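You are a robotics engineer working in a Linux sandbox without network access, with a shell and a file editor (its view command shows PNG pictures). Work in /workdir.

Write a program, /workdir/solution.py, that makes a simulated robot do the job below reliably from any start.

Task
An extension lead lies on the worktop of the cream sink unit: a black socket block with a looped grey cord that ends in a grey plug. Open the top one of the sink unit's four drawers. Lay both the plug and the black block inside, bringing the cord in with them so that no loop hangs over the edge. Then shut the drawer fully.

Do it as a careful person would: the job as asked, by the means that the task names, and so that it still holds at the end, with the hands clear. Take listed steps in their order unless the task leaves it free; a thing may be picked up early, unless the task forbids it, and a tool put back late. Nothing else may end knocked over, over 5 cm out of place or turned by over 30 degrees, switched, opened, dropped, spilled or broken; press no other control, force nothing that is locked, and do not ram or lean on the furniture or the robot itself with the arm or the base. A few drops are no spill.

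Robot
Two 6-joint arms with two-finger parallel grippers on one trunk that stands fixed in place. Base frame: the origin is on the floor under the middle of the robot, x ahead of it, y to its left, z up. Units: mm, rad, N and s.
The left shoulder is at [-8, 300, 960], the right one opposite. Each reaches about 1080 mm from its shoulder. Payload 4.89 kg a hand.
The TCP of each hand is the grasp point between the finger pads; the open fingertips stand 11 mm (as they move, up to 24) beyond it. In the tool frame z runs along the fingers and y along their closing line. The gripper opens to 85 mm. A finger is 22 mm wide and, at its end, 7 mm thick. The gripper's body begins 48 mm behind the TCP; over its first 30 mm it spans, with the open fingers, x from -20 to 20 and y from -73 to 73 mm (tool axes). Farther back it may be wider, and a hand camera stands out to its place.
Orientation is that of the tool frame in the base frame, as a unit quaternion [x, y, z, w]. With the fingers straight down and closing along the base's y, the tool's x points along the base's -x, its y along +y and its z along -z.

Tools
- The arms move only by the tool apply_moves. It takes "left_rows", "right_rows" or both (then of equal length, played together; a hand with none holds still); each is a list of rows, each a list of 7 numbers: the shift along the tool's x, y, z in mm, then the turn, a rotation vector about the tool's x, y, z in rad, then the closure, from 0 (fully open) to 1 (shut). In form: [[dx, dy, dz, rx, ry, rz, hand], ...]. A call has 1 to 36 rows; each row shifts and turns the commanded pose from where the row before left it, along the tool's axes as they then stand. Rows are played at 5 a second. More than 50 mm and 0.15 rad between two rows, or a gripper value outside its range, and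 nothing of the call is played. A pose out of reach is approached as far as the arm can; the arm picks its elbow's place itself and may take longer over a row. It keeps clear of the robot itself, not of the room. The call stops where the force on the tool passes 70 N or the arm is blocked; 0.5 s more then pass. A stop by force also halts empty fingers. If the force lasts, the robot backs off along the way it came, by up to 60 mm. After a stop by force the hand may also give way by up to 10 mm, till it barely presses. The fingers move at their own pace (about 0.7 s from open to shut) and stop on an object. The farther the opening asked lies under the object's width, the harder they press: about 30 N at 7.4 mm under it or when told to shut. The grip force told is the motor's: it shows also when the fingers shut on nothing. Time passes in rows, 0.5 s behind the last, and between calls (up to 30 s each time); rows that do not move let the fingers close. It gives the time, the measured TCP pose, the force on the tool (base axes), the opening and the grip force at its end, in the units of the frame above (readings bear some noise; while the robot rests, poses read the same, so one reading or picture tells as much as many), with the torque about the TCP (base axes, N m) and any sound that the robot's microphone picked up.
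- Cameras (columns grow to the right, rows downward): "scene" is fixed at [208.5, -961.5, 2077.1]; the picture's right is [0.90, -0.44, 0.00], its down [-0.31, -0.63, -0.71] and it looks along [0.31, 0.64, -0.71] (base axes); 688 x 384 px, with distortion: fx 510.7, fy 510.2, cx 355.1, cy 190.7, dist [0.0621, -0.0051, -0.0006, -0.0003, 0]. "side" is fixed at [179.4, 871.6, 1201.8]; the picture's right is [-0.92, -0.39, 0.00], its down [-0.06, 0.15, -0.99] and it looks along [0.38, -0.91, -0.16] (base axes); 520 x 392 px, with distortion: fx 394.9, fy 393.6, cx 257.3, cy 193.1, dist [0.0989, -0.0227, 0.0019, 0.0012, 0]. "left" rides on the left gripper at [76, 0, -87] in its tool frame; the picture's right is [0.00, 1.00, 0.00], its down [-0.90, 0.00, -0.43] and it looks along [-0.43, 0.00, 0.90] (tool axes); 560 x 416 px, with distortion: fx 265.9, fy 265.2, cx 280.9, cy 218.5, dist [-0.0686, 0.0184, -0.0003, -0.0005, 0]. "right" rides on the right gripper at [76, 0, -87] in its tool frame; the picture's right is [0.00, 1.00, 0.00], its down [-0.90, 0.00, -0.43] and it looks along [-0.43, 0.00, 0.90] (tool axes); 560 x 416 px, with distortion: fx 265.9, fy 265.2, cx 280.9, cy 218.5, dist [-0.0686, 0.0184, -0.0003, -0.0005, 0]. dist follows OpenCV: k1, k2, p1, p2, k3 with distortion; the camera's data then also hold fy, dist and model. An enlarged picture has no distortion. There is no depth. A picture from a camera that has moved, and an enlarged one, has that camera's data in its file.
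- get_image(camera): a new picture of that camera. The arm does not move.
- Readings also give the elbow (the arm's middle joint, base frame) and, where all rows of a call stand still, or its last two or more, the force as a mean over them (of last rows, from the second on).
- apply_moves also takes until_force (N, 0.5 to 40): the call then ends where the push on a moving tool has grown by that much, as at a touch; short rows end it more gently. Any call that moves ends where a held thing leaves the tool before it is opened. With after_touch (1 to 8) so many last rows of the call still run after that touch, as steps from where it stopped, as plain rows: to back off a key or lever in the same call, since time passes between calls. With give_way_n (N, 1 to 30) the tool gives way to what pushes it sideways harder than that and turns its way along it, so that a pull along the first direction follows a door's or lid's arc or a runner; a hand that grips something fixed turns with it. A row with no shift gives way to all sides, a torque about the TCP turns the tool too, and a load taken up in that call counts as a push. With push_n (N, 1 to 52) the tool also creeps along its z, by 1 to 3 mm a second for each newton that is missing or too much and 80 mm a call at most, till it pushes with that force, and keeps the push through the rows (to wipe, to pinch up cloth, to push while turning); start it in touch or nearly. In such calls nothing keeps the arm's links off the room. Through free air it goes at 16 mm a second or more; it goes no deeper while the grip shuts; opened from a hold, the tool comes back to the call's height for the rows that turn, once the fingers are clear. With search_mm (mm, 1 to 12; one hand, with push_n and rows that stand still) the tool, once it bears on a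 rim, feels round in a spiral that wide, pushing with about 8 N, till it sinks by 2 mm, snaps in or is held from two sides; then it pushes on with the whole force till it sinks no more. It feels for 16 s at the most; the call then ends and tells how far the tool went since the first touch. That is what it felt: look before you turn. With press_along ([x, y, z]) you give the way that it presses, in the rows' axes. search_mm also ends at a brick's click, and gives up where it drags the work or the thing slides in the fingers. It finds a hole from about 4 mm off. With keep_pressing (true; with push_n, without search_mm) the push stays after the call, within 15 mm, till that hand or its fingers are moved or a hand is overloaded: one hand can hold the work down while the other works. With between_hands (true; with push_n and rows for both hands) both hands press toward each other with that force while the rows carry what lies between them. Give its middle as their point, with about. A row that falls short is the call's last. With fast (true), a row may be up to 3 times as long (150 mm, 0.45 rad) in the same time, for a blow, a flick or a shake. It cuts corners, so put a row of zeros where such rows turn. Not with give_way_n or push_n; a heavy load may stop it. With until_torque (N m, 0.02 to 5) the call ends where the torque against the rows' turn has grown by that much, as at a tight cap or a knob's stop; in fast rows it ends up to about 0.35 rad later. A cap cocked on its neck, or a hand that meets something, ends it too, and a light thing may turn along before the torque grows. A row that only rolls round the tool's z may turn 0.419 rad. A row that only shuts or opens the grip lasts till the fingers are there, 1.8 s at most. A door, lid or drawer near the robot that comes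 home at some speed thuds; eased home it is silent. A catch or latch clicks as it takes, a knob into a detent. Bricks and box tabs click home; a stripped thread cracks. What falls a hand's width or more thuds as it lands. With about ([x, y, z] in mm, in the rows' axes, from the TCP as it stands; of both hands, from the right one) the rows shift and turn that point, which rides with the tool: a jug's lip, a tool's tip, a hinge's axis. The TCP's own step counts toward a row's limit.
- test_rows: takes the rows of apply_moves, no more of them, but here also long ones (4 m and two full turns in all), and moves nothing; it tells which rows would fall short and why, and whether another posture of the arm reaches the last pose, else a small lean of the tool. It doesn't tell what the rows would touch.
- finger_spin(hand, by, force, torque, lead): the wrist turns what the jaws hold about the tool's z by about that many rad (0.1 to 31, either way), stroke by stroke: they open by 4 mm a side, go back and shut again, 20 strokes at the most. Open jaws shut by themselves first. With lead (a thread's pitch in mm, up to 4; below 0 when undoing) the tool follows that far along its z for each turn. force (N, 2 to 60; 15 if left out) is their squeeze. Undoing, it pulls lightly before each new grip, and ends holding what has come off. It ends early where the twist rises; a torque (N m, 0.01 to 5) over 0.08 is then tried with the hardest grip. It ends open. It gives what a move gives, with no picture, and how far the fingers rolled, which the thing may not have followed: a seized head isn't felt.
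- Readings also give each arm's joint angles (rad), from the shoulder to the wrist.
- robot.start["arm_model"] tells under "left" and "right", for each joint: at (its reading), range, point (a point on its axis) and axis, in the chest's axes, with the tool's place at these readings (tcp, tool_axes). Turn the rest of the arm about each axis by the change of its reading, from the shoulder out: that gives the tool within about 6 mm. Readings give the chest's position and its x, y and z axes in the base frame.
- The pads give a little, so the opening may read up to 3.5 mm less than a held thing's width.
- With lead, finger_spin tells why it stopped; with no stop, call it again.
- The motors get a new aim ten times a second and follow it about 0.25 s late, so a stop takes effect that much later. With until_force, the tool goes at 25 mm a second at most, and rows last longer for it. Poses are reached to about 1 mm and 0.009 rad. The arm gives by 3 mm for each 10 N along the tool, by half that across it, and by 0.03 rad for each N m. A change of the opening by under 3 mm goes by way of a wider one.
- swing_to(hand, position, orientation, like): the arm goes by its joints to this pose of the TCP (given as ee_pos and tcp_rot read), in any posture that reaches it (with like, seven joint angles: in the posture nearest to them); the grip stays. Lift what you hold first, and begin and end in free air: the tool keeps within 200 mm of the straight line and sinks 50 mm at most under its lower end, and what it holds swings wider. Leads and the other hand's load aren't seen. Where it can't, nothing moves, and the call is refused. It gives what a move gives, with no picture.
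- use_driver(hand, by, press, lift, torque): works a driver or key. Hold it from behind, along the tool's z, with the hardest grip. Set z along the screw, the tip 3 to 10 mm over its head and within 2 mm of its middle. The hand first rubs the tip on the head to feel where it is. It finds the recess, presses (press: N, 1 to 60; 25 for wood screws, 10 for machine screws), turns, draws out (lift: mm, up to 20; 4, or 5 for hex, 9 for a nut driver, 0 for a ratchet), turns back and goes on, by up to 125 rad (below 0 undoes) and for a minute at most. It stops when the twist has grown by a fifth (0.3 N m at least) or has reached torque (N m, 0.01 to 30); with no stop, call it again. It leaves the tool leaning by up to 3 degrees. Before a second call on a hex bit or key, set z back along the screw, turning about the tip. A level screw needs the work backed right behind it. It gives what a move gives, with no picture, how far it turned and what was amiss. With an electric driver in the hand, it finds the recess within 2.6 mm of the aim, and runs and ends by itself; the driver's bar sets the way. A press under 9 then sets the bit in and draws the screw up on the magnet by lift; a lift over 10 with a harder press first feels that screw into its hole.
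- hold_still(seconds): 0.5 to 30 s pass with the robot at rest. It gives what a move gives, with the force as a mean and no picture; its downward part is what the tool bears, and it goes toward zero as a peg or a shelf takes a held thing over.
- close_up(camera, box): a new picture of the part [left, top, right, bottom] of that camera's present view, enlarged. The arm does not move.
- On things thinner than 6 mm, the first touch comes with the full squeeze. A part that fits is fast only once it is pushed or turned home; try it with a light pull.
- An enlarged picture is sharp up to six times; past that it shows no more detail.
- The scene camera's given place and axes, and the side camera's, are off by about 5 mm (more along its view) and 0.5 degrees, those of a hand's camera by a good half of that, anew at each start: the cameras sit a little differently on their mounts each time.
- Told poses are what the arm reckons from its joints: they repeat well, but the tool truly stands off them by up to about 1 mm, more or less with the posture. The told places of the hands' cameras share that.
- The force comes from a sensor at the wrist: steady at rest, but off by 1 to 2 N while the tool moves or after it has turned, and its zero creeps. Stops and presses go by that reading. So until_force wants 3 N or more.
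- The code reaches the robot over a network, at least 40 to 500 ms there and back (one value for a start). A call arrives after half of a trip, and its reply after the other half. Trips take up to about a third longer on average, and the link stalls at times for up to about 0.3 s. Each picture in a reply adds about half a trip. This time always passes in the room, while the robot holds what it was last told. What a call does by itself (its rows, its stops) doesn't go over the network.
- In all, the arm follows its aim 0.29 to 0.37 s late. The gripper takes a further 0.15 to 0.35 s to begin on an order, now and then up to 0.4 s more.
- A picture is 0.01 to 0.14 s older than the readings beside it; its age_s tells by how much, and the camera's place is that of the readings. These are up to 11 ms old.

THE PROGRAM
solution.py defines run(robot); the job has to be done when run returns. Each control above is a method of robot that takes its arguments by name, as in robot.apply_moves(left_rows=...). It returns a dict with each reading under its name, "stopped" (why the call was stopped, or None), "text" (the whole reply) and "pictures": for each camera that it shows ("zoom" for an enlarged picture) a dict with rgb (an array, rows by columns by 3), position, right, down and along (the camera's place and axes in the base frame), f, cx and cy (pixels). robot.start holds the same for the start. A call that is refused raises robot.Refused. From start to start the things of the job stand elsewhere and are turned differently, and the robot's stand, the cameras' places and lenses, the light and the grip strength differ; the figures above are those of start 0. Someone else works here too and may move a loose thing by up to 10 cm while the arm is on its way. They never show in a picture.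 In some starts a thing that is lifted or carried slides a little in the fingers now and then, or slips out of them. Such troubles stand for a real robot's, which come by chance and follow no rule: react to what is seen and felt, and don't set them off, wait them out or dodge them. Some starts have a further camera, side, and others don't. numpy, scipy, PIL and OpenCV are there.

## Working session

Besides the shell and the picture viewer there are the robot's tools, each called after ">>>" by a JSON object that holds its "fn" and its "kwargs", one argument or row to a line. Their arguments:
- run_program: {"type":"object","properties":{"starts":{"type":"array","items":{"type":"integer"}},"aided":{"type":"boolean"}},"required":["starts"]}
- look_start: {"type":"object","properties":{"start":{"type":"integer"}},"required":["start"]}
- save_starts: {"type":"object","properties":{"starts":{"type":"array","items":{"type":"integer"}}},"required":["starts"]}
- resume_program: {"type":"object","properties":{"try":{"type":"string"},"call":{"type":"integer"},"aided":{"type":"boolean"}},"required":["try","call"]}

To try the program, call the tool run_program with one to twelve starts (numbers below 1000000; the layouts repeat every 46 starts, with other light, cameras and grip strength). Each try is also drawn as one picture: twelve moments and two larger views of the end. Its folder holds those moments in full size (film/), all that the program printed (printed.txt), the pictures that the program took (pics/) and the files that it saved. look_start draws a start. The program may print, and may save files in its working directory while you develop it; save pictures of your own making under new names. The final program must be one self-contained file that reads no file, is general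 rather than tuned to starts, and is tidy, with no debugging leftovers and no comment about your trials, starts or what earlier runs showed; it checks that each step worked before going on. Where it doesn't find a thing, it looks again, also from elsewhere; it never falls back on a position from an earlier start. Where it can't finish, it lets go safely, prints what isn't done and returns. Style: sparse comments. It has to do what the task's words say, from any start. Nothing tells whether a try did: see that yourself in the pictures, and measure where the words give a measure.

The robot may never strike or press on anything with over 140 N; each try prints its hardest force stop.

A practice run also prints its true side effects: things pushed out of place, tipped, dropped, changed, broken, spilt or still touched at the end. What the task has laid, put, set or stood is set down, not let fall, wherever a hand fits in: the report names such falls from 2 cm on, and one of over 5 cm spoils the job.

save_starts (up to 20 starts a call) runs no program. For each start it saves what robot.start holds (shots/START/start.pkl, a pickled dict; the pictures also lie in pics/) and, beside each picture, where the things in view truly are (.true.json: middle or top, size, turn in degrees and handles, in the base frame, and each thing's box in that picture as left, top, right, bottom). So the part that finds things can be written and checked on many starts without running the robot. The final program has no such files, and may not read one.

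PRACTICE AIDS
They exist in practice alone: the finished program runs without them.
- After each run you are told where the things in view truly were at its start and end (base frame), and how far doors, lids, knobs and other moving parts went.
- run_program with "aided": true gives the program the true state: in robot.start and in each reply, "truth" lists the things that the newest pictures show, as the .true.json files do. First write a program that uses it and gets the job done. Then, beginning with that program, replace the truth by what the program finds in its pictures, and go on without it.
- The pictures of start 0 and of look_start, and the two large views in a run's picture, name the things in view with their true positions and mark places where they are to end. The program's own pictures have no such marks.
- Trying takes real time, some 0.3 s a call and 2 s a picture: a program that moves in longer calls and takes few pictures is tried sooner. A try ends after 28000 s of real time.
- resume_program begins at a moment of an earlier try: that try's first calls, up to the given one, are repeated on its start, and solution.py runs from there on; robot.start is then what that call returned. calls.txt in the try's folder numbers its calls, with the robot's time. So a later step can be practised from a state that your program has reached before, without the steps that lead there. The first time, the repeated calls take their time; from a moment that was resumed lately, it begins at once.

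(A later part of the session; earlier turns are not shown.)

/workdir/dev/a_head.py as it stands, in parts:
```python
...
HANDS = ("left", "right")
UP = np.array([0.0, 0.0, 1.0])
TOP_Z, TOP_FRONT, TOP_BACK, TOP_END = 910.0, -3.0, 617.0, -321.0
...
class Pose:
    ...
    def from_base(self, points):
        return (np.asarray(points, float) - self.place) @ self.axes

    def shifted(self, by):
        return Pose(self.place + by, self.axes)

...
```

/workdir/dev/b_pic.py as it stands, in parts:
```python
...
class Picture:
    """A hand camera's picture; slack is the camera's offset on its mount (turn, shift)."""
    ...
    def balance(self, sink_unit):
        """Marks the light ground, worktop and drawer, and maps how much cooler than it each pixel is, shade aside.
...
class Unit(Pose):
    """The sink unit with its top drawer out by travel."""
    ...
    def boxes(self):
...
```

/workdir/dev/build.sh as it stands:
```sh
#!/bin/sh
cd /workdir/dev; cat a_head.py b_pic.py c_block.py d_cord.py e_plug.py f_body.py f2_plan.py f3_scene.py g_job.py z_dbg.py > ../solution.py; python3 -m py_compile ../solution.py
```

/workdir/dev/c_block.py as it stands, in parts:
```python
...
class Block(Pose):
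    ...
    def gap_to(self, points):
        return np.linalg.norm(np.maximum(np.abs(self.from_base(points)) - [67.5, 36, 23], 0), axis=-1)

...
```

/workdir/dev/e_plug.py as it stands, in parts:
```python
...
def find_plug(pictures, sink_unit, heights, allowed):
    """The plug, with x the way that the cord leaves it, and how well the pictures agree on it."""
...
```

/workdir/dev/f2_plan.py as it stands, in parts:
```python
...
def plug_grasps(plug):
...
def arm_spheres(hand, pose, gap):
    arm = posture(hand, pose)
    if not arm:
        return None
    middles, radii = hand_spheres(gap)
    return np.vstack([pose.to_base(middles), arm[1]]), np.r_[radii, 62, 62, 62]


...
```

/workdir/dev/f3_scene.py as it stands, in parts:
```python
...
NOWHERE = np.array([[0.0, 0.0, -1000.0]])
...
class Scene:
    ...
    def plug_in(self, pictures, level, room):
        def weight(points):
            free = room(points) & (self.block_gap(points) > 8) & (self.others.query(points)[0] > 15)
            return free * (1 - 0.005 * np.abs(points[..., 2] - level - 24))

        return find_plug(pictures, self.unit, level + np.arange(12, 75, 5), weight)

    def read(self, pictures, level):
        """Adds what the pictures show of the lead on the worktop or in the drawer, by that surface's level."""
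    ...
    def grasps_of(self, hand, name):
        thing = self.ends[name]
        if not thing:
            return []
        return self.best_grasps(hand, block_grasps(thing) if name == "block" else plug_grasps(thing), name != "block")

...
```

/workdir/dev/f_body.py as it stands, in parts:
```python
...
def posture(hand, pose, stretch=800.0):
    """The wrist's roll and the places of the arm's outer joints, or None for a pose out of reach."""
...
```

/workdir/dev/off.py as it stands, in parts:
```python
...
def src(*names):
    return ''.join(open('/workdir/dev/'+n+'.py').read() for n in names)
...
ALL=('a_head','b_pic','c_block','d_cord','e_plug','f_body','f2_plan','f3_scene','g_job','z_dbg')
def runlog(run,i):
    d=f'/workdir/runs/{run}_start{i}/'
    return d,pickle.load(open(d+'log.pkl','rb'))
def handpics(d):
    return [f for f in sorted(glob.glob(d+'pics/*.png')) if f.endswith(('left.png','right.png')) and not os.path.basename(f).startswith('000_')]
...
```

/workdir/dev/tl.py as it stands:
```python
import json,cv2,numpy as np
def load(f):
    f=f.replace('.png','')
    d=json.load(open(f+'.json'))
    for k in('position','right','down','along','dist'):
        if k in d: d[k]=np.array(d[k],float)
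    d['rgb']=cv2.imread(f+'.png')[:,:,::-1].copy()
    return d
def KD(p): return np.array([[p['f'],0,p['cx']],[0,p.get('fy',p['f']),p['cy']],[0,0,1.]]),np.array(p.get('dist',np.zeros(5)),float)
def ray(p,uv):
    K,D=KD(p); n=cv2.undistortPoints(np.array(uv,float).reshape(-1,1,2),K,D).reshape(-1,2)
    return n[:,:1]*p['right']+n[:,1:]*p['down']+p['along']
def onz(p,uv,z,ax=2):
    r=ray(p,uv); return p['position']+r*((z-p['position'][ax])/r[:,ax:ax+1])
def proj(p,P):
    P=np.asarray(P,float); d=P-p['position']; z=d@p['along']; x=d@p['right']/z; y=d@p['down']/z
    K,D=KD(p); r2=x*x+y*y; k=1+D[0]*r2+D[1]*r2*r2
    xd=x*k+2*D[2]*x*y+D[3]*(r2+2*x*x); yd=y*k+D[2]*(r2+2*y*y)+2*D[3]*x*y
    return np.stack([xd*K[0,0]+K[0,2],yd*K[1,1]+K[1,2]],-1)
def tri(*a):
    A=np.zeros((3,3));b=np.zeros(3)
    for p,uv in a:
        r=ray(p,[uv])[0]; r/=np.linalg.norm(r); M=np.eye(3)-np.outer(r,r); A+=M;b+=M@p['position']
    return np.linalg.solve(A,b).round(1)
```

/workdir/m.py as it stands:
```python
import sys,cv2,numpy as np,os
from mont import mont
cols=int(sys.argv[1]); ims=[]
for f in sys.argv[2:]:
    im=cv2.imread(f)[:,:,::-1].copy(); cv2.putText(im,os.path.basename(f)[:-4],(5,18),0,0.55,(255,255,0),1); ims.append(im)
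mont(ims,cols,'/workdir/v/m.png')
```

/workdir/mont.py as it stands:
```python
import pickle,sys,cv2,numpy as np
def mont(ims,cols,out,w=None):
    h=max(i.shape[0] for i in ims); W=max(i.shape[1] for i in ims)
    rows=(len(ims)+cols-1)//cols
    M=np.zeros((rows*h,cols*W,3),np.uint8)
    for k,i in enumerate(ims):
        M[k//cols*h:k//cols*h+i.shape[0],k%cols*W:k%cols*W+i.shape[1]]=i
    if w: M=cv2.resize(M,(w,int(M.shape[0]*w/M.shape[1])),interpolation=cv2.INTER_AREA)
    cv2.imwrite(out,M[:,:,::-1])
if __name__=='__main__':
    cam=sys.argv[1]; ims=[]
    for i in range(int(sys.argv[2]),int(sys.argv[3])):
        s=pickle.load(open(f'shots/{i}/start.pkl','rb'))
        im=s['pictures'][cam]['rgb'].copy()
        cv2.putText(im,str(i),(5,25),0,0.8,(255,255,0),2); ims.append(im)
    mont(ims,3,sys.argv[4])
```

```bash
cd /workdir/dev; cat > t31.py <<'E'
from off import *
exec(src(*ALL[:-1]))
def note(what,job,**kw): print(what,{k:(np.round(v,2) if isinstance(v,(float,np.ndarray)) else v) for k,v in kw.items()})
np.set_printoptions(precision=1,suppress=True,linewidth=200)
for i in map(int,sys.argv[1:]):
    d,L=runlog('011',i)
    e=[e for e in L if e.get('pics')][0]
    U=Unit(*e['unit'][0],e['unit'][1])
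    F=handpics(d); P=[]
    for n in e['pics']:
        h='left' if F[n].endswith('left.png') else 'right'
        p=Picture(tl.load(F[n]),h,e['slack'][h]); p.balance(U); P.append(p)
    S=Scene(U,cKDTree(NOWHERE)); S.read(P,TOP_Z)
    T={t['name']:t for t in e['truth']}
    print(U.pose,U.travel,[U.from_base(t.place) for t in S.ends.values()],U.from_base(T['extension plug']['centre']),len(S.others.data))
    o=U.from_base(S.others.data[:-1]); print(o.min(0),o.max(0)) if len(o) else 0
    for h in HANDS:
        g=list(plug_grasps(S.ends['plug'])); print(h,len(g),sum(bool(posture(h,k.pose)) for k in g),len(S.grasps_of(h,'plug')))
    print([e['kw'] for e in L if e['what']=='plan'])
E
python3 t31.py 0
```

```text
[ 680.3 -138.1   -0. ] 461.9306633970665 [array([295.9, 247.8, 938. ]), array([160.3, -64.4, 917.9])] [156.7 -63.8 930. ] 815
[420. 211. 920.] [ 508.  267. 1070.]
left 1260 212 0
right 1260 826 0
[{'cost': np.float64(3.9221424766138067), 'grasps': [[np.float64(3.2034106168915724), 72, np.float64(24.00257014574508)], [np.float64(0.0), 40, np.float64(0.0)]], 'downs': [array([-148.3,  122.1,  812.8]), array([-249.5, -161.9,  792. ])], '_cord': array([[ 551.8, -163.6,  916.7],
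       [ 553.3, -170. ,  916.8],
       [ 554.6, -177.3,  917.6],
       [ 555.9, -184.5,  918.7],
       [ 556.3, -191.3,  919.8],
       [ 555.4, -196.9,  922.3],
       [ 553.4, -203.1,  924.8],
       [ 551.9, -209.8,  926. ],
       [ 551.1, -217. ,  925.8],
       [ 550.2, -223.7,  925.8],
       [ 549.4, -230.5,  925.3],
       [ 548.1, -237.3,  924.8],
       [ 546.5, -244. ,  924.6],
       [ 544.7, -250.7,  924.4],
       [ 542.3, -257.2,  924.3],
       [ 539.6, -263.7,  924.1],
       [ 536.5, -270.1,  923.8],
       [ 533.3, -276.4,  923.2],
       [ 530.1, -282.6,  922.2],
       [ 526.6, -288.8,  920.7],
       [ 522.6, -294.6,  919.1],
       [ 517.6, -300. ,  918. ],
       [ 511.4, -304.8,  917.3],
       [ 504.4, -309. ,  916.7],
       [ 497.1, -312.7,  915.6],
       [ 489.2, -314.9,  914.6],
       [ 480.9, -315.7,  913.9],
       [ 472.5, -315.2,  913.3],
       [ 464.7, -314. ,  911.5],
       [ 458.7, -312.2,  909.9],
       [ 461.4,  -11.9,  938.5],
       [ 460.4,  -15.1,  943.6],
       [ 461.2,  -18.4,  951.2],
       [ 462.8,  -23.8,  956.8],
       [ 464.5,  -30.2,  961.3],
       [ 466.7,  -36.3,  965.3],
       [ 469.9,  -41.4,  968.6],
       [ 475.6,  -45. ,  971. ],
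       [ 482.8,  -47.4,  973. ],
       [ 490.2,  -49.4,  975.1],
       [ 497. ,  -50. ,  977. ],
       [ 502.5,  -47. ,  978.7],
       [ 508.6,  -42.7,  980.2],
       [ 514.7,  -37.6,  981.2],
       [ 520.1,  -31.8,  981.2],
       [ 524.7,  -25.3,  981.1],
       [ 529.1,  -18.7,  980.7],
       [ 533.7,  -11.4,  981.4],
       [ 538.8,   -3.6,  984.2],
       [ 543.4,    0.8,  984.4],
       [ 622.7,  104. ,  915.1],
       [ 619. ,  108.2,  913.8],
       [ 612.6,  112.2,  913.7],
       [ 605.1,  115.2,  914.4],
       [ 597.4,  117.8,  913.5],
       [ 589.4,  119.5,  912.8],
       [ 581.1,  119.8,  913.2],
       [ 572.7,  118.5,  913.7],
       [ 564.6,  116. ,  913.4],
       [ 557. ,  112. ,  912.9],
       [ 549.9,  107.1,  913.3],
       [ 543.3,  101.8,  914.4],
       [ 537.6,   96. ,  916.7],
       [ 532.3,   90.3,  919.7],
       [ 527.6,   84.9,  923.2],
       [ 523.2,   79.6,  927.3],
       [ 519.1,   74.3,  931.8],
       [ 515.4,   68.6,  936. ],
       [ 512.3,   62.6,  940.4],
       [ 508.9,   56.7,  944.5],
       [ 505.3,   50.9,  948.6],
       [ 501.9,   44.8,  952.5],
       [ 498.9,   38.3,  956.2],
       [ 495.5,   32.1,  960.1],
       [ 491.9,   26.2,  964. ],
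       [ 488.9,   21.5,  967. ],
       [ 541.2,  -60.1,  906.6],
       [ 540. ,  -66.4,  908.4],
       [ 538.7,  -74.8,  910.4],
       [ 537.2,  -82. ,  913.8],
       [ 536.2,  -89.5,  917.1],
       [ 535.8,  -97.4,  919.5],
       [ 535.4, -105.5,  921.3],
       [ 534.9, -113.5,  923. ],
       [ 534.6, -121.5,  924.5],
       [ 535.5, -129.9,  925.2],
       [ 537.7, -137.9,  925.6],
       [ 538.8, -145.3,  926.8],
       [ 539. , -150.6,  928.9],
       [ 471.9,  -54.9,  959.9],
       [ 469.1,  -49.8,  956.7],
       [ 466.1,  -43.2,  953.3],
       [ 463.5,  -36.5,  950.3],
       [ 461.7,  -29.3,  947.3],
       [ 460.5,  -23.4,  944.8],
       [ 585.2,   42. ,  959.7],
       [ 580.4,   41.7,  962.9],
       [ 573.9,   43. ,  965. ],
       [ 566.3,   44.4,  965.1],
       [ 558.4,   45.6,  963.6],
       [ 550.6,   46.4,  961.6],
       [ 542.8,   46.7,  959.1],
       [ 535.2,   46.9,  956.5],
       [ 529.1,   47.4,  953.7],
       [ 538.2, -121.4,  919.7],
       [ 539.3, -128.5,  919.1],
       [ 540.9, -136.2,  920. ],
       [ 541.2, -143.2,  922.4],
       [ 541.8, -150.5,  924.6],
       [ 543.8, -158.8,  925.2],
       [ 545.5, -166.5,  926.3],
       [ 547.4, -173.8,  927.6],
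       [ 548.4, -180.5,  929. ],
       [ 549. , -187.4,  929.8],
       [ 548.9, -192.1,  931.4],
       [ 532.7,   -6.8,  989.8],
       [ 527.8,  -10.1,  992. ],
       [ 521.7,  -14.4,  994.8],
       [ 515.9,  -19. ,  997.7],
       [ 510.7,  -24.2, 1001.1],
       [ 505.1,  -28.9, 1004.6],
       [ 500. ,  -32.2, 1006.8],
       [ 610.1,   66.5,  934.9],
       [ 613.7,   70.7,  932.1],
       [ 618.7,   75.9,  928.9],
       [ 622.6,   81.1,  924.8],
       [ 625.5,   86.4,  919.8],
       [ 628.4,   91.7,  915. ],
       [ 631.8,   97.2,  910.9],
       [ 633.7,  101.9,  907.5],
       [ 532. ,   66.9,  912.3],
       [ 529.4,   62.2,  915.5],
       [ 526.6,   56. ,  919.6],
       [ 523.2,   49.6,  922.9],
       [ 519.6,   43.2,  926.2],
       [ 516.1,   36.9,  929.6],
       [ 513.1,   30.5,  933.2],
       [ 511.2,   25.5,  936.4],
       [ 533.4,  -18. ,  938. ],
       [ 430.7, -299.9,  935. ]])}]
```

```bash
cd /workdir/dev; python3 - <<'E'
import re
s=open('f3_scene.py').read()
s=s.replace("""        return find_plug(pictures, self.unit, level + np.arange(12, 75, 5), weight)
""","""        plug, sure = find_plug(pictures, self.unit, level + np.arange(12, 75, 5), weight)
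        return plug.shifted(UP * max(level + 24 - plug.place[2], 0)), sure
""")
open('f3_scene.py','w').write(s)
E
sh build.sh; python3 t30.py 0 1 2 | grep -v "^\[('opened"
```

```text
read 6.529027223587036 {'block': np.float64(0.5706769277497781), 'plug': np.float64(0.5947851644158114)} 928
plan {'cost': np.float64(4.99), 'moves': [('left', 'block', np.float64(1.9054989587733386), 72, np.float64(25.117223941939418), array([-192.9,  121.5,  807.9])), ('right', 'plug', np.float64(2.4599999999999995), 40, np.float64(0.0), array([-294.5, -161.9,  791. ]))]}
plan 1.1716625690460205
feed 0.0001952648162841797
plan {'cost': np.float64(4.91), 'moves': [('left', 'block', np.float64(1.9054989587733386), 72, np.float64(25.117223941939418), array([-147.6,  166.6,  807.9]))]}
plan {'cost': np.float64(4.31), 'moves': [('right', 'plug', np.float64(2.4599999999999995), 40, np.float64(0.0), array([-116.9,  -60. ,  791. ]))]}
True True 1.5909674167633057
('left', <__main__.Grasp object at 0x7fa3701a15d0>, <__main__.Pose object at 0x7fa3701bd4f0>) 0.7306718826293945
('left', <__main__.Grasp object at 0x7fa3701bdd50>, <__main__.Pose object at 0x7fa370045d30>) 0.9249756336212158
read 4.920647382736206 {'block': np.float64(0.7235236776106021), 'plug': np.float64(0.9050966232904434)} 984
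plan {'cost': np.float64(2.13), 'moves': [('left', 'block', np.float64(0.29604104684677035), 72, np.float64(7.401026171169289), array([-209.2,  134.5,  791. ])), ('right', 'plug', np.float64(0.0), 40, np.float64(0.0), array([-260.3, -160.4,  794.8]))]}
plan 0.7538344860076904
feed 0.00026226043701171875
plan {'cost': np.float64(2.48), 'moves': [('left', 'block', np.float64(0.29604104684677035), 72, np.float64(7.401026171169289), array([-134.4,  135.2,  791. ]))]}
plan {'cost': np.float64(1.58), 'moves': [('right', 'plug', np.float64(0.0), 40, np.float64(0.0), array([-118.2,  -75. ,  794.8]))]}
True True 0.9821248054504395
('left', <__main__.Grasp object at 0x7fa3701b4850>, <__main__.Pose object at 0x7fa370111e50>) 0.5548231601715088
('left', <__main__.Grasp object at 0x7fa3701decd0>, <__main__.Pose object at 0x7fa3701ed1f0>) 0.7515316009521484
read 5.3926732540130615 {'block': np.float64(0.6785214170732832), 'plug': np.float64(0.8752262262955464)} 1248
plan {'cost': np.float64(7.41), 'moves': [('left', 'block', np.float64(2.9187005325891446), 46, np.float64(39.634179981395285), array([-200.4,  116.9,  810.6])), ('right', 'plug', np.float64(2.0435374149659866), 40, np.float64(9.999999999999975), array([-254.2, -190.4,  796. ]))]}
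plan 5.366926193237305
feed {'length': np.float64(360.41), 'room': np.float64(214.34), 'rise': 70, 'back': np.float64(67.91), 'first': np.float64(28.14), 'second': np.float64(24.59)}
feed 0.0031995773315429688
plan {'cost': np.float64(3.89), 'moves': [('right', 'block', np.float64(2.9187005325891446), 46, np.float64(39.634179981395285), array([-120. ,   54.1,  810.6]))]}
plan {'cost': np.float64(4.27), 'moves': [('right', 'plug', np.float64(2.0435374149659866), 40, np.float64(9.999999999999975), array([-112.2, -165. ,  796. ]))]}
True True 1.217806100845337
('left', <__main__.Grasp object at 0x7fa372baa0d0>, <__main__.Pose object at 0x7fa3701e0e90>) 0.6149301528930664
('left', <__main__.Grasp object at 0x7fa370133ad0>, <__main__.Pose object at 0x7fa37015f7d0>) 0.38790059089660645
```

>>> {"fn": "run_program", "kwargs": {
  "starts": [0,1,2,3],
  "aided": true
}}

```text
start 0: the program ran to its end; ended at 152 s after 62 calls; force stops 0; side effects: none; picture: runs/012_start0/film.png
truly, at the start (base frame, mm): top sink unit drawer middle [925.0, -139.0, 787.0], slid to 0.0 (shut 0.0, open 475.0); extension plug middle [837.0, -202.0, 930.0], turned -32.0 degrees; extension block middle [977.0, 110.0, 938.0], turned -1.0 degrees
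truly, at the end (base frame, mm): top sink unit drawer middle [925.0, -139.0, 787.0], slid to -0.0 (shut 0.0, open 475.0); extension plug middle [813.0, -353.0, 788.0], turned -20.0 degrees; extension block middle [949.0, -26.0, 796.0], turned 4.0 degrees
truly, parts that move: top sink unit drawer slides from 0 (shut) to 475 (open) mm: 0 at the start, 0 to 461.1 on the way, -0 at the end; second sink unit drawer slides from 0 (shut) to 475 (open) mm: 0 at the start, 0 to 0 on the way, 0 at the end; third sink unit drawer slides from 0 (shut) to 475 (open) mm: 0 at the start, 0 to 0 on the way, 0 at the end; soap pump slides from 0 (shut) to 13 (open) mm: -0 at the start, -0 to -0 on the way, -0 at the end

start 1: the program ran to its end; ended at 159 s after 71 calls; force stops 0; side effects: none; picture: runs/012_start1/film.png
truly, at the start (base frame, mm): top sink unit drawer middle [924.0, -139.0, 787.0], slid to 0.0 (shut 0.0, open 475.0); extension plug middle [794.0, -210.0, 930.0], turned 74.0 degrees; extension block middle [820.0, 176.0, 941.0], turned -69.0 degrees; extension block switch middle [841.0, 133.0, 963.0], turned to -10.0 degrees (shut -10.0, open 10.0); extension lead middle [832.0, 82.0, 922.0]
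truly, at the end (base frame, mm): top sink unit drawer middle [924.0, -139.0, 787.0], slid to -0.0 (shut 0.0, open 475.0); extension plug middle [1059.0, -372.0, 788.0], turned 85.0 degrees; extension block middle [945.0, -3.0, 798.0], turned -27.0 degrees
truly, parts that move: top sink unit drawer slides from 0 (shut) to 475 (open) mm: 0 at the start, 0 to 462.1 on the way, -0 at the end; extension block switch turns from -10 (shut) to 10 (open) degrees: -10 at the start, -10 to -10 on the way, -10 at the end; second sink unit drawer slides from 0 (shut) to 475 (open) mm: 0 at the start, 0 to 0 on the way, 0 at the end; third sink unit drawer slides from 0 (shut) to 475 (open) mm: 0 at the start, 0 to 0 on the way, 0 at the end; soap pump slides from 0 (shut) to 13 (open) mm: -0 at the start, -0 to -0 on the way, -0 at the end

start 2: the program ran to its end; ended at 206 s after 73 calls; force stops 0; side effects: none; picture: runs/012_start2/film.png
truly, at the start (base frame, mm): top sink unit drawer middle [875.0, -39.0, 787.0], slid to 0.0 (shut 0.0, open 475.0); extension plug middle [846.0, -227.0, 928.0], turned 35.0 degrees; extension block middle [662.0, 1.0, 942.0], turned 83.0 degrees; extension block switch middle [648.0, 49.0, 926.0], turned to -10.0 degrees (shut -10.0, open 10.0)
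truly, at the end (base frame, mm): top sink unit drawer middle [875.0, -39.0, 787.0], slid to 0.0 (shut 0.0, open 475.0); extension plug middle [841.0, -214.0, 786.0], turned -5.0 degrees; extension block middle [856.0, 85.0, 800.0], turned 72.0 degrees
truly, parts that move: top sink unit drawer slides from 0 (shut) to 475 (open) mm: 0 at the start, 0 to 410.3 on the way, 0 at the end; extension block switch turns from -10 (shut) to 10 (open) degrees: -10 at the start, -10 to -10 on the way, -10 at the end; second sink unit drawer slides from 0 (shut) to 475 (open) mm: 0 at the start, 0 to 0 on the way, 0 at the end; third sink unit drawer slides from 0 (shut) to 475 (open) mm: 0 at the start, 0 to 0 on the way, 0 at the end; soap pump slides from 0 (shut) to 13 (open) mm: -0 at the start, -0 to -0 on the way, -0 at the end

start 3: the program ran to its end; ended at 151 s after 64 calls; force stops 0; side effects: none; picture: runs/012_start3/film.png
truly, at the start (base frame, mm): top sink unit drawer middle [825.0, -39.0, 787.0], slid to 0.0 (shut 0.0, open 475.0); extension plug middle [685.0, -200.0, 930.0], turned 148.0 degrees; extension block middle [841.0, 143.0, 933.0], turned -26.0 degrees; extension lead middle [732.0, 41.0, 928.0]; extension block switch middle [882.0, 124.0, 959.0], turned to -10.0 degrees (shut -10.0, open 10.0)
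truly, at the end (base frame, mm): top sink unit drawer middle [825.0, -39.0, 787.0], slid to -0.0 (shut 0.0, open 475.0); extension plug middle [913.0, -226.0, 788.0], turned -158.0 degrees; extension block middle [811.0, 141.0, 790.0], turned 10.0 degrees
truly, parts that move: top sink unit drawer slides from 0 (shut) to 475 (open) mm: 0 at the start, 0 to 360.8 on the way, -0 at the end; extension block switch turns from -10 (shut) to 10 (open) degrees: -10 at the start, -10 to -10 on the way, -10 at the end; second sink unit drawer slides from 0 (shut) to 475 (open) mm: 0 at the start, 0 to 0 on the way, 0 at the end; third sink unit drawer slides from 0 (shut) to 475 (open) mm: 0 at the start, 0 to 0 on the way, 0 at the end; soap pump slides from 0 (shut) to 13 (open) mm: -0 at the start, -0 to -0 on the way, -0 at the end
```

```bash
cd /workdir; for i in 0 1 2 3; do echo "== $i"; cat runs/012_start$i/log.txt; cat runs/012_start$i/printed.txt; done; ls runs/012_start0
```

```text
== 0
 29 opened travel=462 hand=left gaps 38 85 TRUE out460.9
 40 look level=910 sure=b0.59 p0.61 at=([296 248 938] [160 -65 934]) cord=856 top=981 gaps 85 85 TRUE [297 248 938] [157 -64 930] top981 out460.9
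 40 plan cost=2.48 moves=((left block 1.90 72 25 [-193 121 808]) (right plug 0.00 40 0.00 [-295 -162 791])) gaps 85 85 
 53 close name=block sure=0.60 shift=[0 -0 -0] turn=[-0 0 -0] gaps 85 85 
 53 close name=plug sure=0.68 shift=[2 0 0] turn=[0 0 0] gaps 85 85 
 65 take there=True short=(-0.46 0.20) want=(72 40) gaps 72 40 
 67 stage done=0 lost=() gaps 72 40 
 73 stage done=1 lost=() gaps 72 40 
 75 stage done=2 lost=() gaps 72 40 
 76 stage done=3 lost=() gaps 72 40 
 80 down hand=left z=0.47 gaps 72 40 
 85 down hand=right z=-0.80 gaps 72 40 
100 look level=768 sure=b0.59 p0.59 at=([-199 117 797] [-305 -193 792]) cord=1120 top=839 gaps 85 85 TRUE [-199 117 797] [-308 -196 788] top839 out460.9
   stopped: stopped in row 11 (left hand): the force on the tool changed by as much as was asked; the commanded pose now l l([-3 0 -0] [11 -2 803])
143 shut travel=1.63 force=(-2.90 0.30 -0.10) gaps 22 85 TRUE out-0.0
== 1
 28 opened travel=463 hand=left gaps 38 85 TRUE out461.7
 38 look level=910 sure=b0.72 p0.91 at=([141 315 941] [119 -73 937]) cord=1048 top=942 gaps 85 85 TRUE [141 315 941] [115 -71 930] top948 out461.7
 38 plan cost=2.36 moves=((left block 0.80 72 7.57 [-178 150 796]) (right plug 0.00 40 0.00 [-294 -169 794])) gaps 85 85 
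 51 close name=block sure=0.73 shift=[-0 -0 1] turn=[0 -0 -0] gaps 85 85 
 51 close name=plug sure=0.85 shift=[0 -1 -1] turn=[-0 -0 -120] gaps 85 85 
 54 plan cost=3.64 moves=((left block 0.79 72 7.24 [-193 135 797]) (right plug 1.06 40 0.00 [-245 -160 794])) gaps 85 85 
 63 close name=block sure=0.73 shift=[-0 -0 0] turn=[-0 0 0] gaps 85 85 
 63 close name=plug sure=0.86 shift=[-0 1 0] turn=[0 0 120] gaps 85 85 
 75 take there=True short=(-1.11 -0.32) want=(72 40) gaps 72 49 
 75 feed length=212 room=206 rise=70 back=0 first=50 second=30 gaps 72 49 
 76 stage done=0 lost=() gaps 72 49 
 80 stage done=1 lost=() gaps 72 48 
 82 stage done=2 lost=() gaps 72 48 
 84 stage done=3 lost=() gaps 72 48 
 86 stage done=4 lost=() gaps 72 48 
 87 stage done=5 lost=() gaps 72 48 
 91 down hand=left z=1.10 gaps 72 48 
 95 down hand=right z=0.02 gaps 72 48 
111 look level=768 sure=b0.64 p0.79 at=([-192 137 801] [-92 -229 797]) cord=1040 top=801 gaps 85 85 TRUE [-191 137 801] [-93 -230 788] top808 out461.7
   stopped: stopped in row 12 (left hand): the force on the tool changed by as much as was asked; the commanded pose now l l([-4 1 1] [11 -1 806])
151 shut travel=1.70 force=(-4.00 0.70 0.90) gaps 22 85 TRUE out-0.0
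== 2
 32 opened travel=411 hand=left gaps 38 85 TRUE out409.4
 45 look level=910 sure=b0.66 p0.89 at=([31 40 942] [221 -193 934]) cord=1168 top=972 gaps 85 85 TRUE [32 40 942] [216 -188 928] top972 out409.4
 45 plan cost=7.53 moves=((left block 2.92 46 40 [-153 116 811]) (right plug 2.54 40 37 [-259 -177 796])) gaps 85 85 
 66 close name=block sure=0.65 shift=[0 -0 0] turn=[0 1 -0] gaps 85 85 
 66 close name=plug sure=0.63 shift=[3 3 -0] turn=[-0 -0 -110] gaps 85 85 
 71 plan cost=7.05 moves=((left block 2.70 46 31 [-199 129 806]) (right plug 1.76 40 0.00 [-201 -180 791])) gaps 85 85 
 82 close name=block sure=0.65 shift=[-0 0 0] turn=[0 -1 0] gaps 85 85 
 82 close name=plug sure=0.66 shift=[-3 -3 0] turn=[0 0 110] gaps 85 85 
 97 take there=True short=(-1.48 -0.40) want=(46 40) gaps 46 48 
 97 feed length=362 room=187 rise=70 back=120 first=28 second=24 gaps 46 48 
 99 stage done=0 lost=() gaps 46 48 
106 stage done=1 lost=() gaps 46 48 
108 stage done=2 lost=() gaps 46 48 
112 stage done=3 lost=() gaps 46 48 
114 stage done=4 lost=() gaps 46 48 
115 stage done=5 lost=() gaps 46 48 
   stopped: stopped in row 9 (left hand): the arm was blocked (forearm on something outside); the commanded pose is now th l([0 -0 -2] [-198 136 819])
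   stopped: stopped in row 9 (left hand): the arm was blocked (forearm on something outside); the commanded pose is now th l([-0 -1 -2] [-197 136 818])
126 down hand=left z=12 gaps 46 48 
131 down hand=right z=0.10 gaps 46 48 
151 look level=768 sure=b0.66 p0.88 at=([-191 124 799] [-200 -180 793]) cord=736 top=815 gaps 85 85 TRUE [-190 125 800] [-200 -174 786] out409.7
   stopped: stopped in row 11 (left hand): the force on the tool changed by as much as was asked; the commanded pose now l l([-5 0 1] [10 -1 806])
196 shut travel=2.52 force=(-5.00 0.00 0.80) gaps 22 85 TRUE out-0.0
== 3
 28 opened travel=362 hand=left gaps 38 85 TRUE out360.0
 40 look level=910 sure=b0.71 p0.80 at=([260 181 934] [103 -167 937]) cord=1056 top=987 gaps 85 85 TRUE [262 182 933] [105 -161 930] top987 out360.0
 40 plan cost=5.24 moves=((left block 0.67 72 0.79 [-137 180 789]) (right plug 0.00 40 0.00 [-71 -194 794])) gaps 85 85 
 54 close name=block sure=0.73 shift=[-0 -0 0] turn=[0 0 0] gaps 85 85 
 54 close name=plug sure=0.86 shift=[3 2 -3] turn=[0 0 0] gaps 85 85 
 68 take there=True short=(-0.61 -0.20) want=(72 40) gaps 72 46 
 68 feed length=147 room=91 rise=70 back=38 first=30 second=18 gaps 72 46 
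 69 stage done=0 lost=() gaps 72 46 
 74 stage done=1 lost=() gaps 72 46 
 76 stage done=2 lost=() gaps 72 46 
 78 stage done=3 lost=() gaps 72 46 
 80 stage done=4 lost=() gaps 72 46 
 82 stage done=5 lost=() gaps 72 46 
 85 down hand=left z=8.81 gaps 72 46 
 90 down hand=right z=-0.40 gaps 72 46 
104 look level=768 sure=b0.61 p0.84 at=([-135 180 791] [-34 -191 795]) cord=1160 top=804 gaps 85 85 TRUE [-133 182 790] [-33 -187 788] top806 out360.0
   stopped: stopped in row 12 (left hand): the force on the tool changed by as much as was asked; the commanded pose now l l([-2 -1 -0] [10 -0 804])
142 shut travel=2.30 force=(-2.50 -0.60 -0.40) gaps 22 85 TRUE out-0.0
calls.txt
film
film.png
free000.npy
free001.npy
free002.npy
free003.npy
free004.npy
free005.npy
free006.npy
free007.npy
free008.npy
free009.npy
free010.npy
free011.npy
free012.npy
free013.npy
free014.npy
free015.npy
free016.npy
free017.npy
log.pkl
log.txt
pics
printed.txt
solution.py
```

View /workdir/runs/012_start0/film.png

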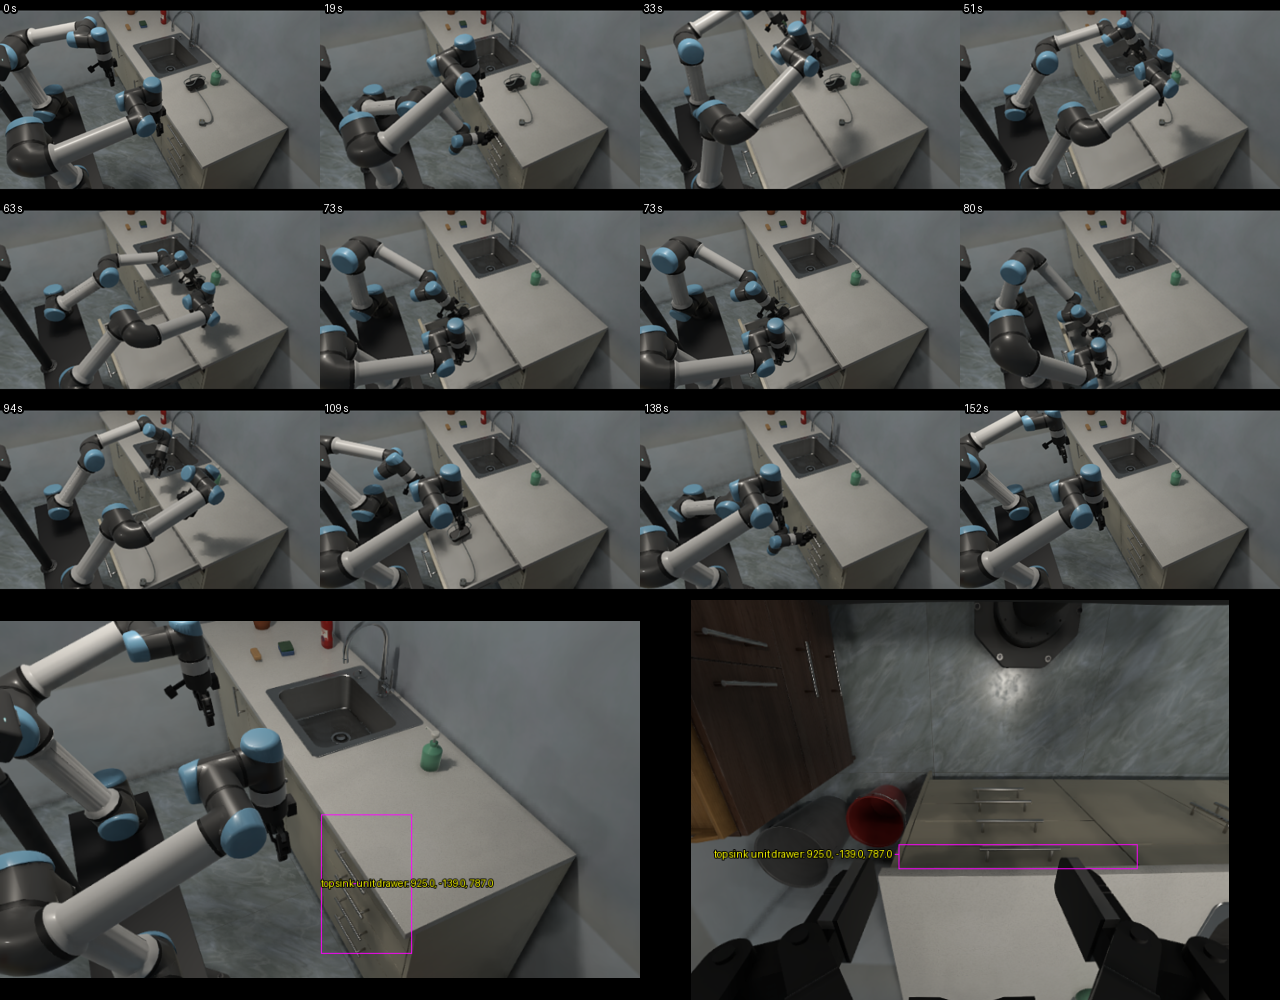

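```bash
cd /workdir; sed -n 1,200p runs/012_start2/calls.txt | cut -c1-200 | sed -n 36,52p; ls runs/012_start2/film; ls runs/012_start2/pics | tr '\n' ' '
```

```text
36 97.2 s apply_moves
37 99.2 s apply_moves
38 99.8 s get_image
39 105.7 s apply_moves
40 106.4 s get_image
41 108.2 s apply_moves
42 108.8 s get_image
43 111.7 s apply_moves
44 113.7 s apply_moves
45 115.4 s apply_moves
46 117.5 s apply_moves
47 121.0 s apply_moves
48 122.7 s apply_moves
49 126.3 s apply_moves
50 128.4 s apply_moves
51 131.3 s apply_moves
52 133.3 s apply_moves
00_0s.png
01_19s.png
02_37s.png
03_63s.png
04_78s.png
05_97s.png
06_106s.png
07_115s.png
08_131s.png
09_151s.png
10_190s.png
11_206s.png
000_left.json 000_left.png 000_right.json 000_right.png 000_scene.json 000_scene.png 000_side.json 000_side.png 002_left.json 002_left.png 003_right.json 003_right.png 016_left.json 016_left.png 018_right.json 018_right.png 020_left.json 020_left.png 021_right.json 021_right.png 024_left.json 024_left.png 025_right.json 025_right.png 028_left.json 028_left.png 029_right.json 029_right.png 031_left.json 031_left.png 032_right.json 032_right.png 037_left.json 037_left.png 038_right.json 038_right.png 040_left.json 040_left.png 041_right.json 041_right.png 050_scene.json 050_scene.png 053_scene.json 053_scene.png 055_scene.json 055_scene.png 072_left.json 072_left.png 073_right.json 073_right.png 075_left.json 075_left.png 076_right.json 076_right.png 079_left.json 079_left.png 080_right.json 080_right.png 
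```

View /workdir/runs/012_start2/film.png

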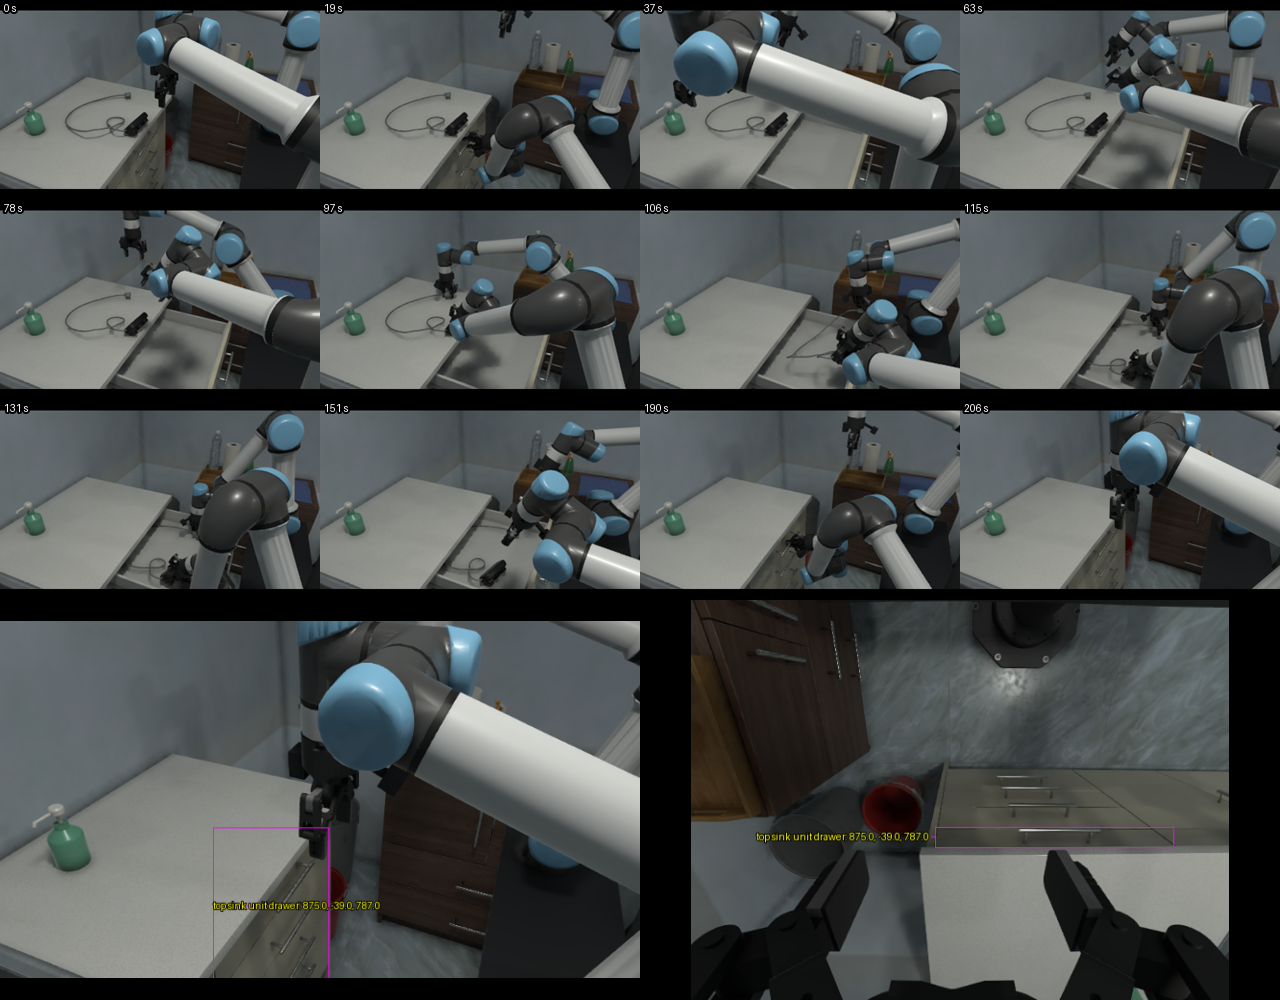

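```bash
cd /workdir/dev; cat > t32.py <<'E'
from off import *
exec(src(*ALL[:-1]))
np.set_printoptions(precision=1,suppress=True,linewidth=200)
d,L=runlog('012',2)
e=[e for e in L if e['what']=='down'][0]
U=Unit(*e['unit'][0],e['unit'][1])
p=Pose(*e['hands']['left'][1:]); print(p.place,p.axes.round(2))
pts,r=arm_spheres('left',p,46)
for a,b,g in list(zip(U.from_base(pts),r,U.gap_to(pts)-r))[10:]: print(a,b,round(g))
print(U.boxes()[3])
import pickle
s=pickle.load(open('/workdir/shots/2/start.pkl','rb'))
m=s['arm_model']['left']
print(m if not isinstance(m,dict) else {k:v for k,v in m.items()})
E
python3 t32.py
```

```text
[433.5  97.2 817.8] [[-0.4 -0.7  0.6]
 [-0.9  0.3 -0.2]
 [ 0.  -0.6 -0.8]]
[-266.5  164.3  837.6] 19.0 51
[-201.2  138.1  895.4] 19.0 108
[-242.7  154.8  878.1] 28.0 79
[-264.4  163.8  906.7] 42.0 54
[-290.7  174.7  941.5] 44.0 50
[-317.1  185.7  976.3] 44.0 66
[-285.9   84.   894.7] 20.0 51
[-288.   114.1  910.8] 18.0 58
[-242.6  208.9  902.6] 22.0 59
[-338.8  194.6 1004.8] 62.0 72
[-408.2  228.8  941.5] 62.0 17
[-348.9  349.   941.5] 62.0 24
[[-371.5 -298.   700. ]
 [-353.5  298.   872. ]]
{'at': [0.34784, -0.03944, 0.0, 1.42436, 1.38492, 1.57062, 0.34715], 'range': [[-2.96706, 2.96706], [-1.65806, 1.95477], [0.0, 0.0], [0.03491, 2.86234], [-1.15192, 4.76475], [-2.96706, 2.96706], [-3.05433, 3.05433]], 'point': [[60.0, 420.0, 0.0], [13.0, 290.3, 0.0], [13.0, 290.3, 0.0], [41.9, 419.1, 424.7], [404.1, 287.8, 497.1], [360.8, 168.4, 497.1], [454.8, 134.3, 397.1]], 'axis': [[0.0, 0.0, -1.0], [0.3408, 0.9401, 0.0], [0.0, 0.0, 0.0], [0.3408, 0.9401, 0.0], [-0.3408, -0.9401, 0.0], [0.9401, -0.3408, 0.0], [0.0001, 0.0001, 1.0]], 'slides': [False, False, False, False, False, False, False], 'tcp': [454.8, 134.3, 255.0], 'tool_axes': [[-1.0, 0.0006, 0.0001], [0.0006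, 1.0, -0.0001], [-0.0001, -0.0001, -1.0]]}
```

View /workdir/runs/012_start2/film/08_131s.png

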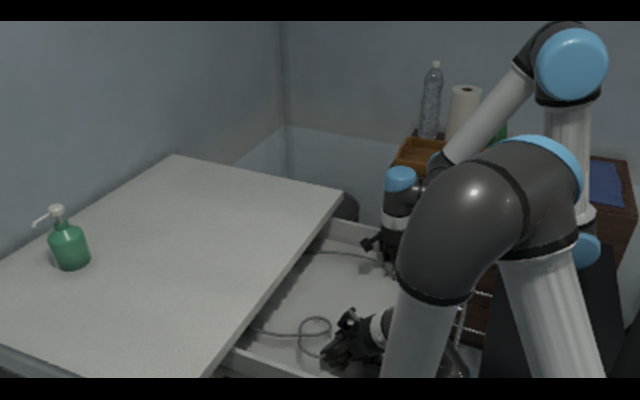

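```bash
cd /workdir; cp solution.py dev/last_build.py; cat > solution.py <<'E'
import numpy as np
def run(robot):
    s=robot.start
    print(s['text'][:900])
    r=robot.hold_still(seconds=0.5)
    print({k:v for k,v in r.items() if k.startswith('left')})
    robot.get_image(camera='scene'); robot.get_image(camera='side'); robot.get_image(camera='right')
E
```

```text
(no output)
```

>>> {"fn": "resume_program", "kwargs": {
  "try": "runs/012_start2",
  "call": 47
}}

```text
start 2: the program ran to its end; ended at 125 s after 4 calls; force stops 0; side effects: extension block is still touched; extension plug is still touched; picture: runs/013_start2/film.png
truly, at the start (base frame, mm): top sink unit drawer middle [875.0, -39.0, 787.0], slid to 0.0 (shut 0.0, open 475.0); extension plug middle [846.0, -227.0, 928.0], turned 35.0 degrees; extension block middle [662.0, 1.0, 942.0], turned 83.0 degrees; extension block switch middle [648.0, 49.0, 926.0], turned to -10.0 degrees (shut -10.0, open 10.0)
truly, at the end (base frame, mm): top sink unit drawer middle [465.0, -39.0, 787.0], slid to 409.4 (shut 0.0, open 475.0); extension plug middle [430.0, -214.0, 816.0], turned -6.0 degrees; top sink unit drawer inside top [532.0, -39.0, 768.0], turned -90.0 degrees; extension block middle [433.0, 88.0, 814.0], turned 68.0 degrees; extension block switch middle [432.0, 138.0, 797.0], turned to -10.0 degrees (shut -10.0, open 10.0); extension lead middle [614.0, -19.0, 792.0]
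truly, parts that move: top sink unit drawer slides from 0 (shut) to 475 (open) mm: 0 at the start, 0 to 409.4 on the way, 409.4 at the end; extension block switch turns from -10 (shut) to 10 (open) degrees: -10 at the start, -10 to -10 on the way, -10 at the end; second sink unit drawer slides from 0 (shut) to 475 (open) mm: 0 at the start, 0 to 0 on the way, 0 at the end; third sink unit drawer slides from 0 (shut) to 475 (open) mm: 0 at the start, 0 to 0 on the way, 0 at the end; soap pump slides from 0 (shut) to 13 (open) mm: -0 at the start, -0 to -0 on the way, -0 at the end
t: 121.0
left_ee_pos: [432.1, 97.4, 819.1]
left_tcp_rot: [-0.524, 0.782, -0.279, 0.189]
left_contact_force: [0.1, -0.2, -1.5]
left_wrist_torque: [0.03, 0.06, -0.02]
left_finger_gap: 46.5
left_grip_force: 29.4
left_joint angles: [0.464, 0.503, 0.0, 2.531, 3.721, 1.621, 1.628]
left_elbow: [239.9, 322.1, 1331.8]
right_ee_pos: [428.3, -218.7, 821.1]
right_tcp_rot: [0.924, 0.383, 0.001, 0.0]
right_contact_force: [-1.2, -1.1, -0.5]
right_wrist_torque: [0.17, -0.11, -0.07]
right_finger_gap: 47.5
right_grip_force: 30.8
right_joint angles: [0.175, 0.157, 0.0, 2.354, 2.513, 1.569, 2.532]
right_elbow: [124.0, -402.2, 1379.9]
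left joints allow a turn about the tool's z of: [4.538, -1.396]
the left forearm leant on something, up to 76 N
chest position: [-0.1, 0.1, 960.1]
chest axes: [[1.0, -0.0001, 0.0001], [0.0001, 1.0, 0.0], [-0.0001, 0.0, 1.0]]
hardest press of base, trunk or arm so far: 75 N
stop
{'left_ee_pos': [432.2, 97.3, 819.2], 'left_tcp_rot': [-0.525, 0.782, -0.279, 0.189], 'left_contact_force': [-0.4, -0.7, -1.5], 'left_mean force': [-0.33, -0.47, -1.43], 'left_wrist_torque': [0.09, 0.01, 0.05], 'left_finger_gap': 46.5, 'left_grip_force': 29.0, 'left_joint angles': [0.464, 0.503, 0.0, 2.531, 3.719, 1.621, 1.628], 'left_elbow': [239.9, 322.1, 1332.9]}
```

```bash
cd /workdir; cp dev/last_build.py solution.py; ls runs/013_start2/pics; python3 m.py 2 runs/013_start2/pics/*[1-9]_scene.png runs/013_start2/pics/*[1-9]_right.png; cd dev; cat > t33.py <<'E'
from off import *
exec(src(*ALL[:-1]))
np.set_printoptions(precision=1,suppress=True,linewidth=200)
s=pickle.load(open('/workdir/shots/2/start.pkl','rb'))
m=s['arm_model']['left']
q=np.array([0.464, 0.503, 0.0, 2.531, 3.721, 1.621, 1.628])
P=np.array(m['point']+[m['tcp']]); A=np.array(m['axis'])
for k in range(7):
    if k==2: continue
    R=Rotation.from_rotvec(A[k]*(q[k]-m['at'][k])).as_matrix()
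    P[k+1:]=P[k]+(P[k+1:]-P[k])@R.T; A[k+1:]=A[k+1:]@R.T
U=Unit(630,-39,0,409.4)
print(U.from_base(P+[0,0,960]))
E
python3 t33.py
```

```text
065_scene.json
065_scene.png
066_side.json
066_side.png
067_right.json
067_right.png
[[-570.   459.   960. ]
 [-631.7  335.6  960. ]
 [-631.7  335.6  960. ]
 [-389.9  361.  1332.4]
 [-352.2  342.2  942.6]
 [-409.1  228.6  942.6]
 [-281.1  170.2  928.8]
 [-197.4  136.3  819.1]]
```

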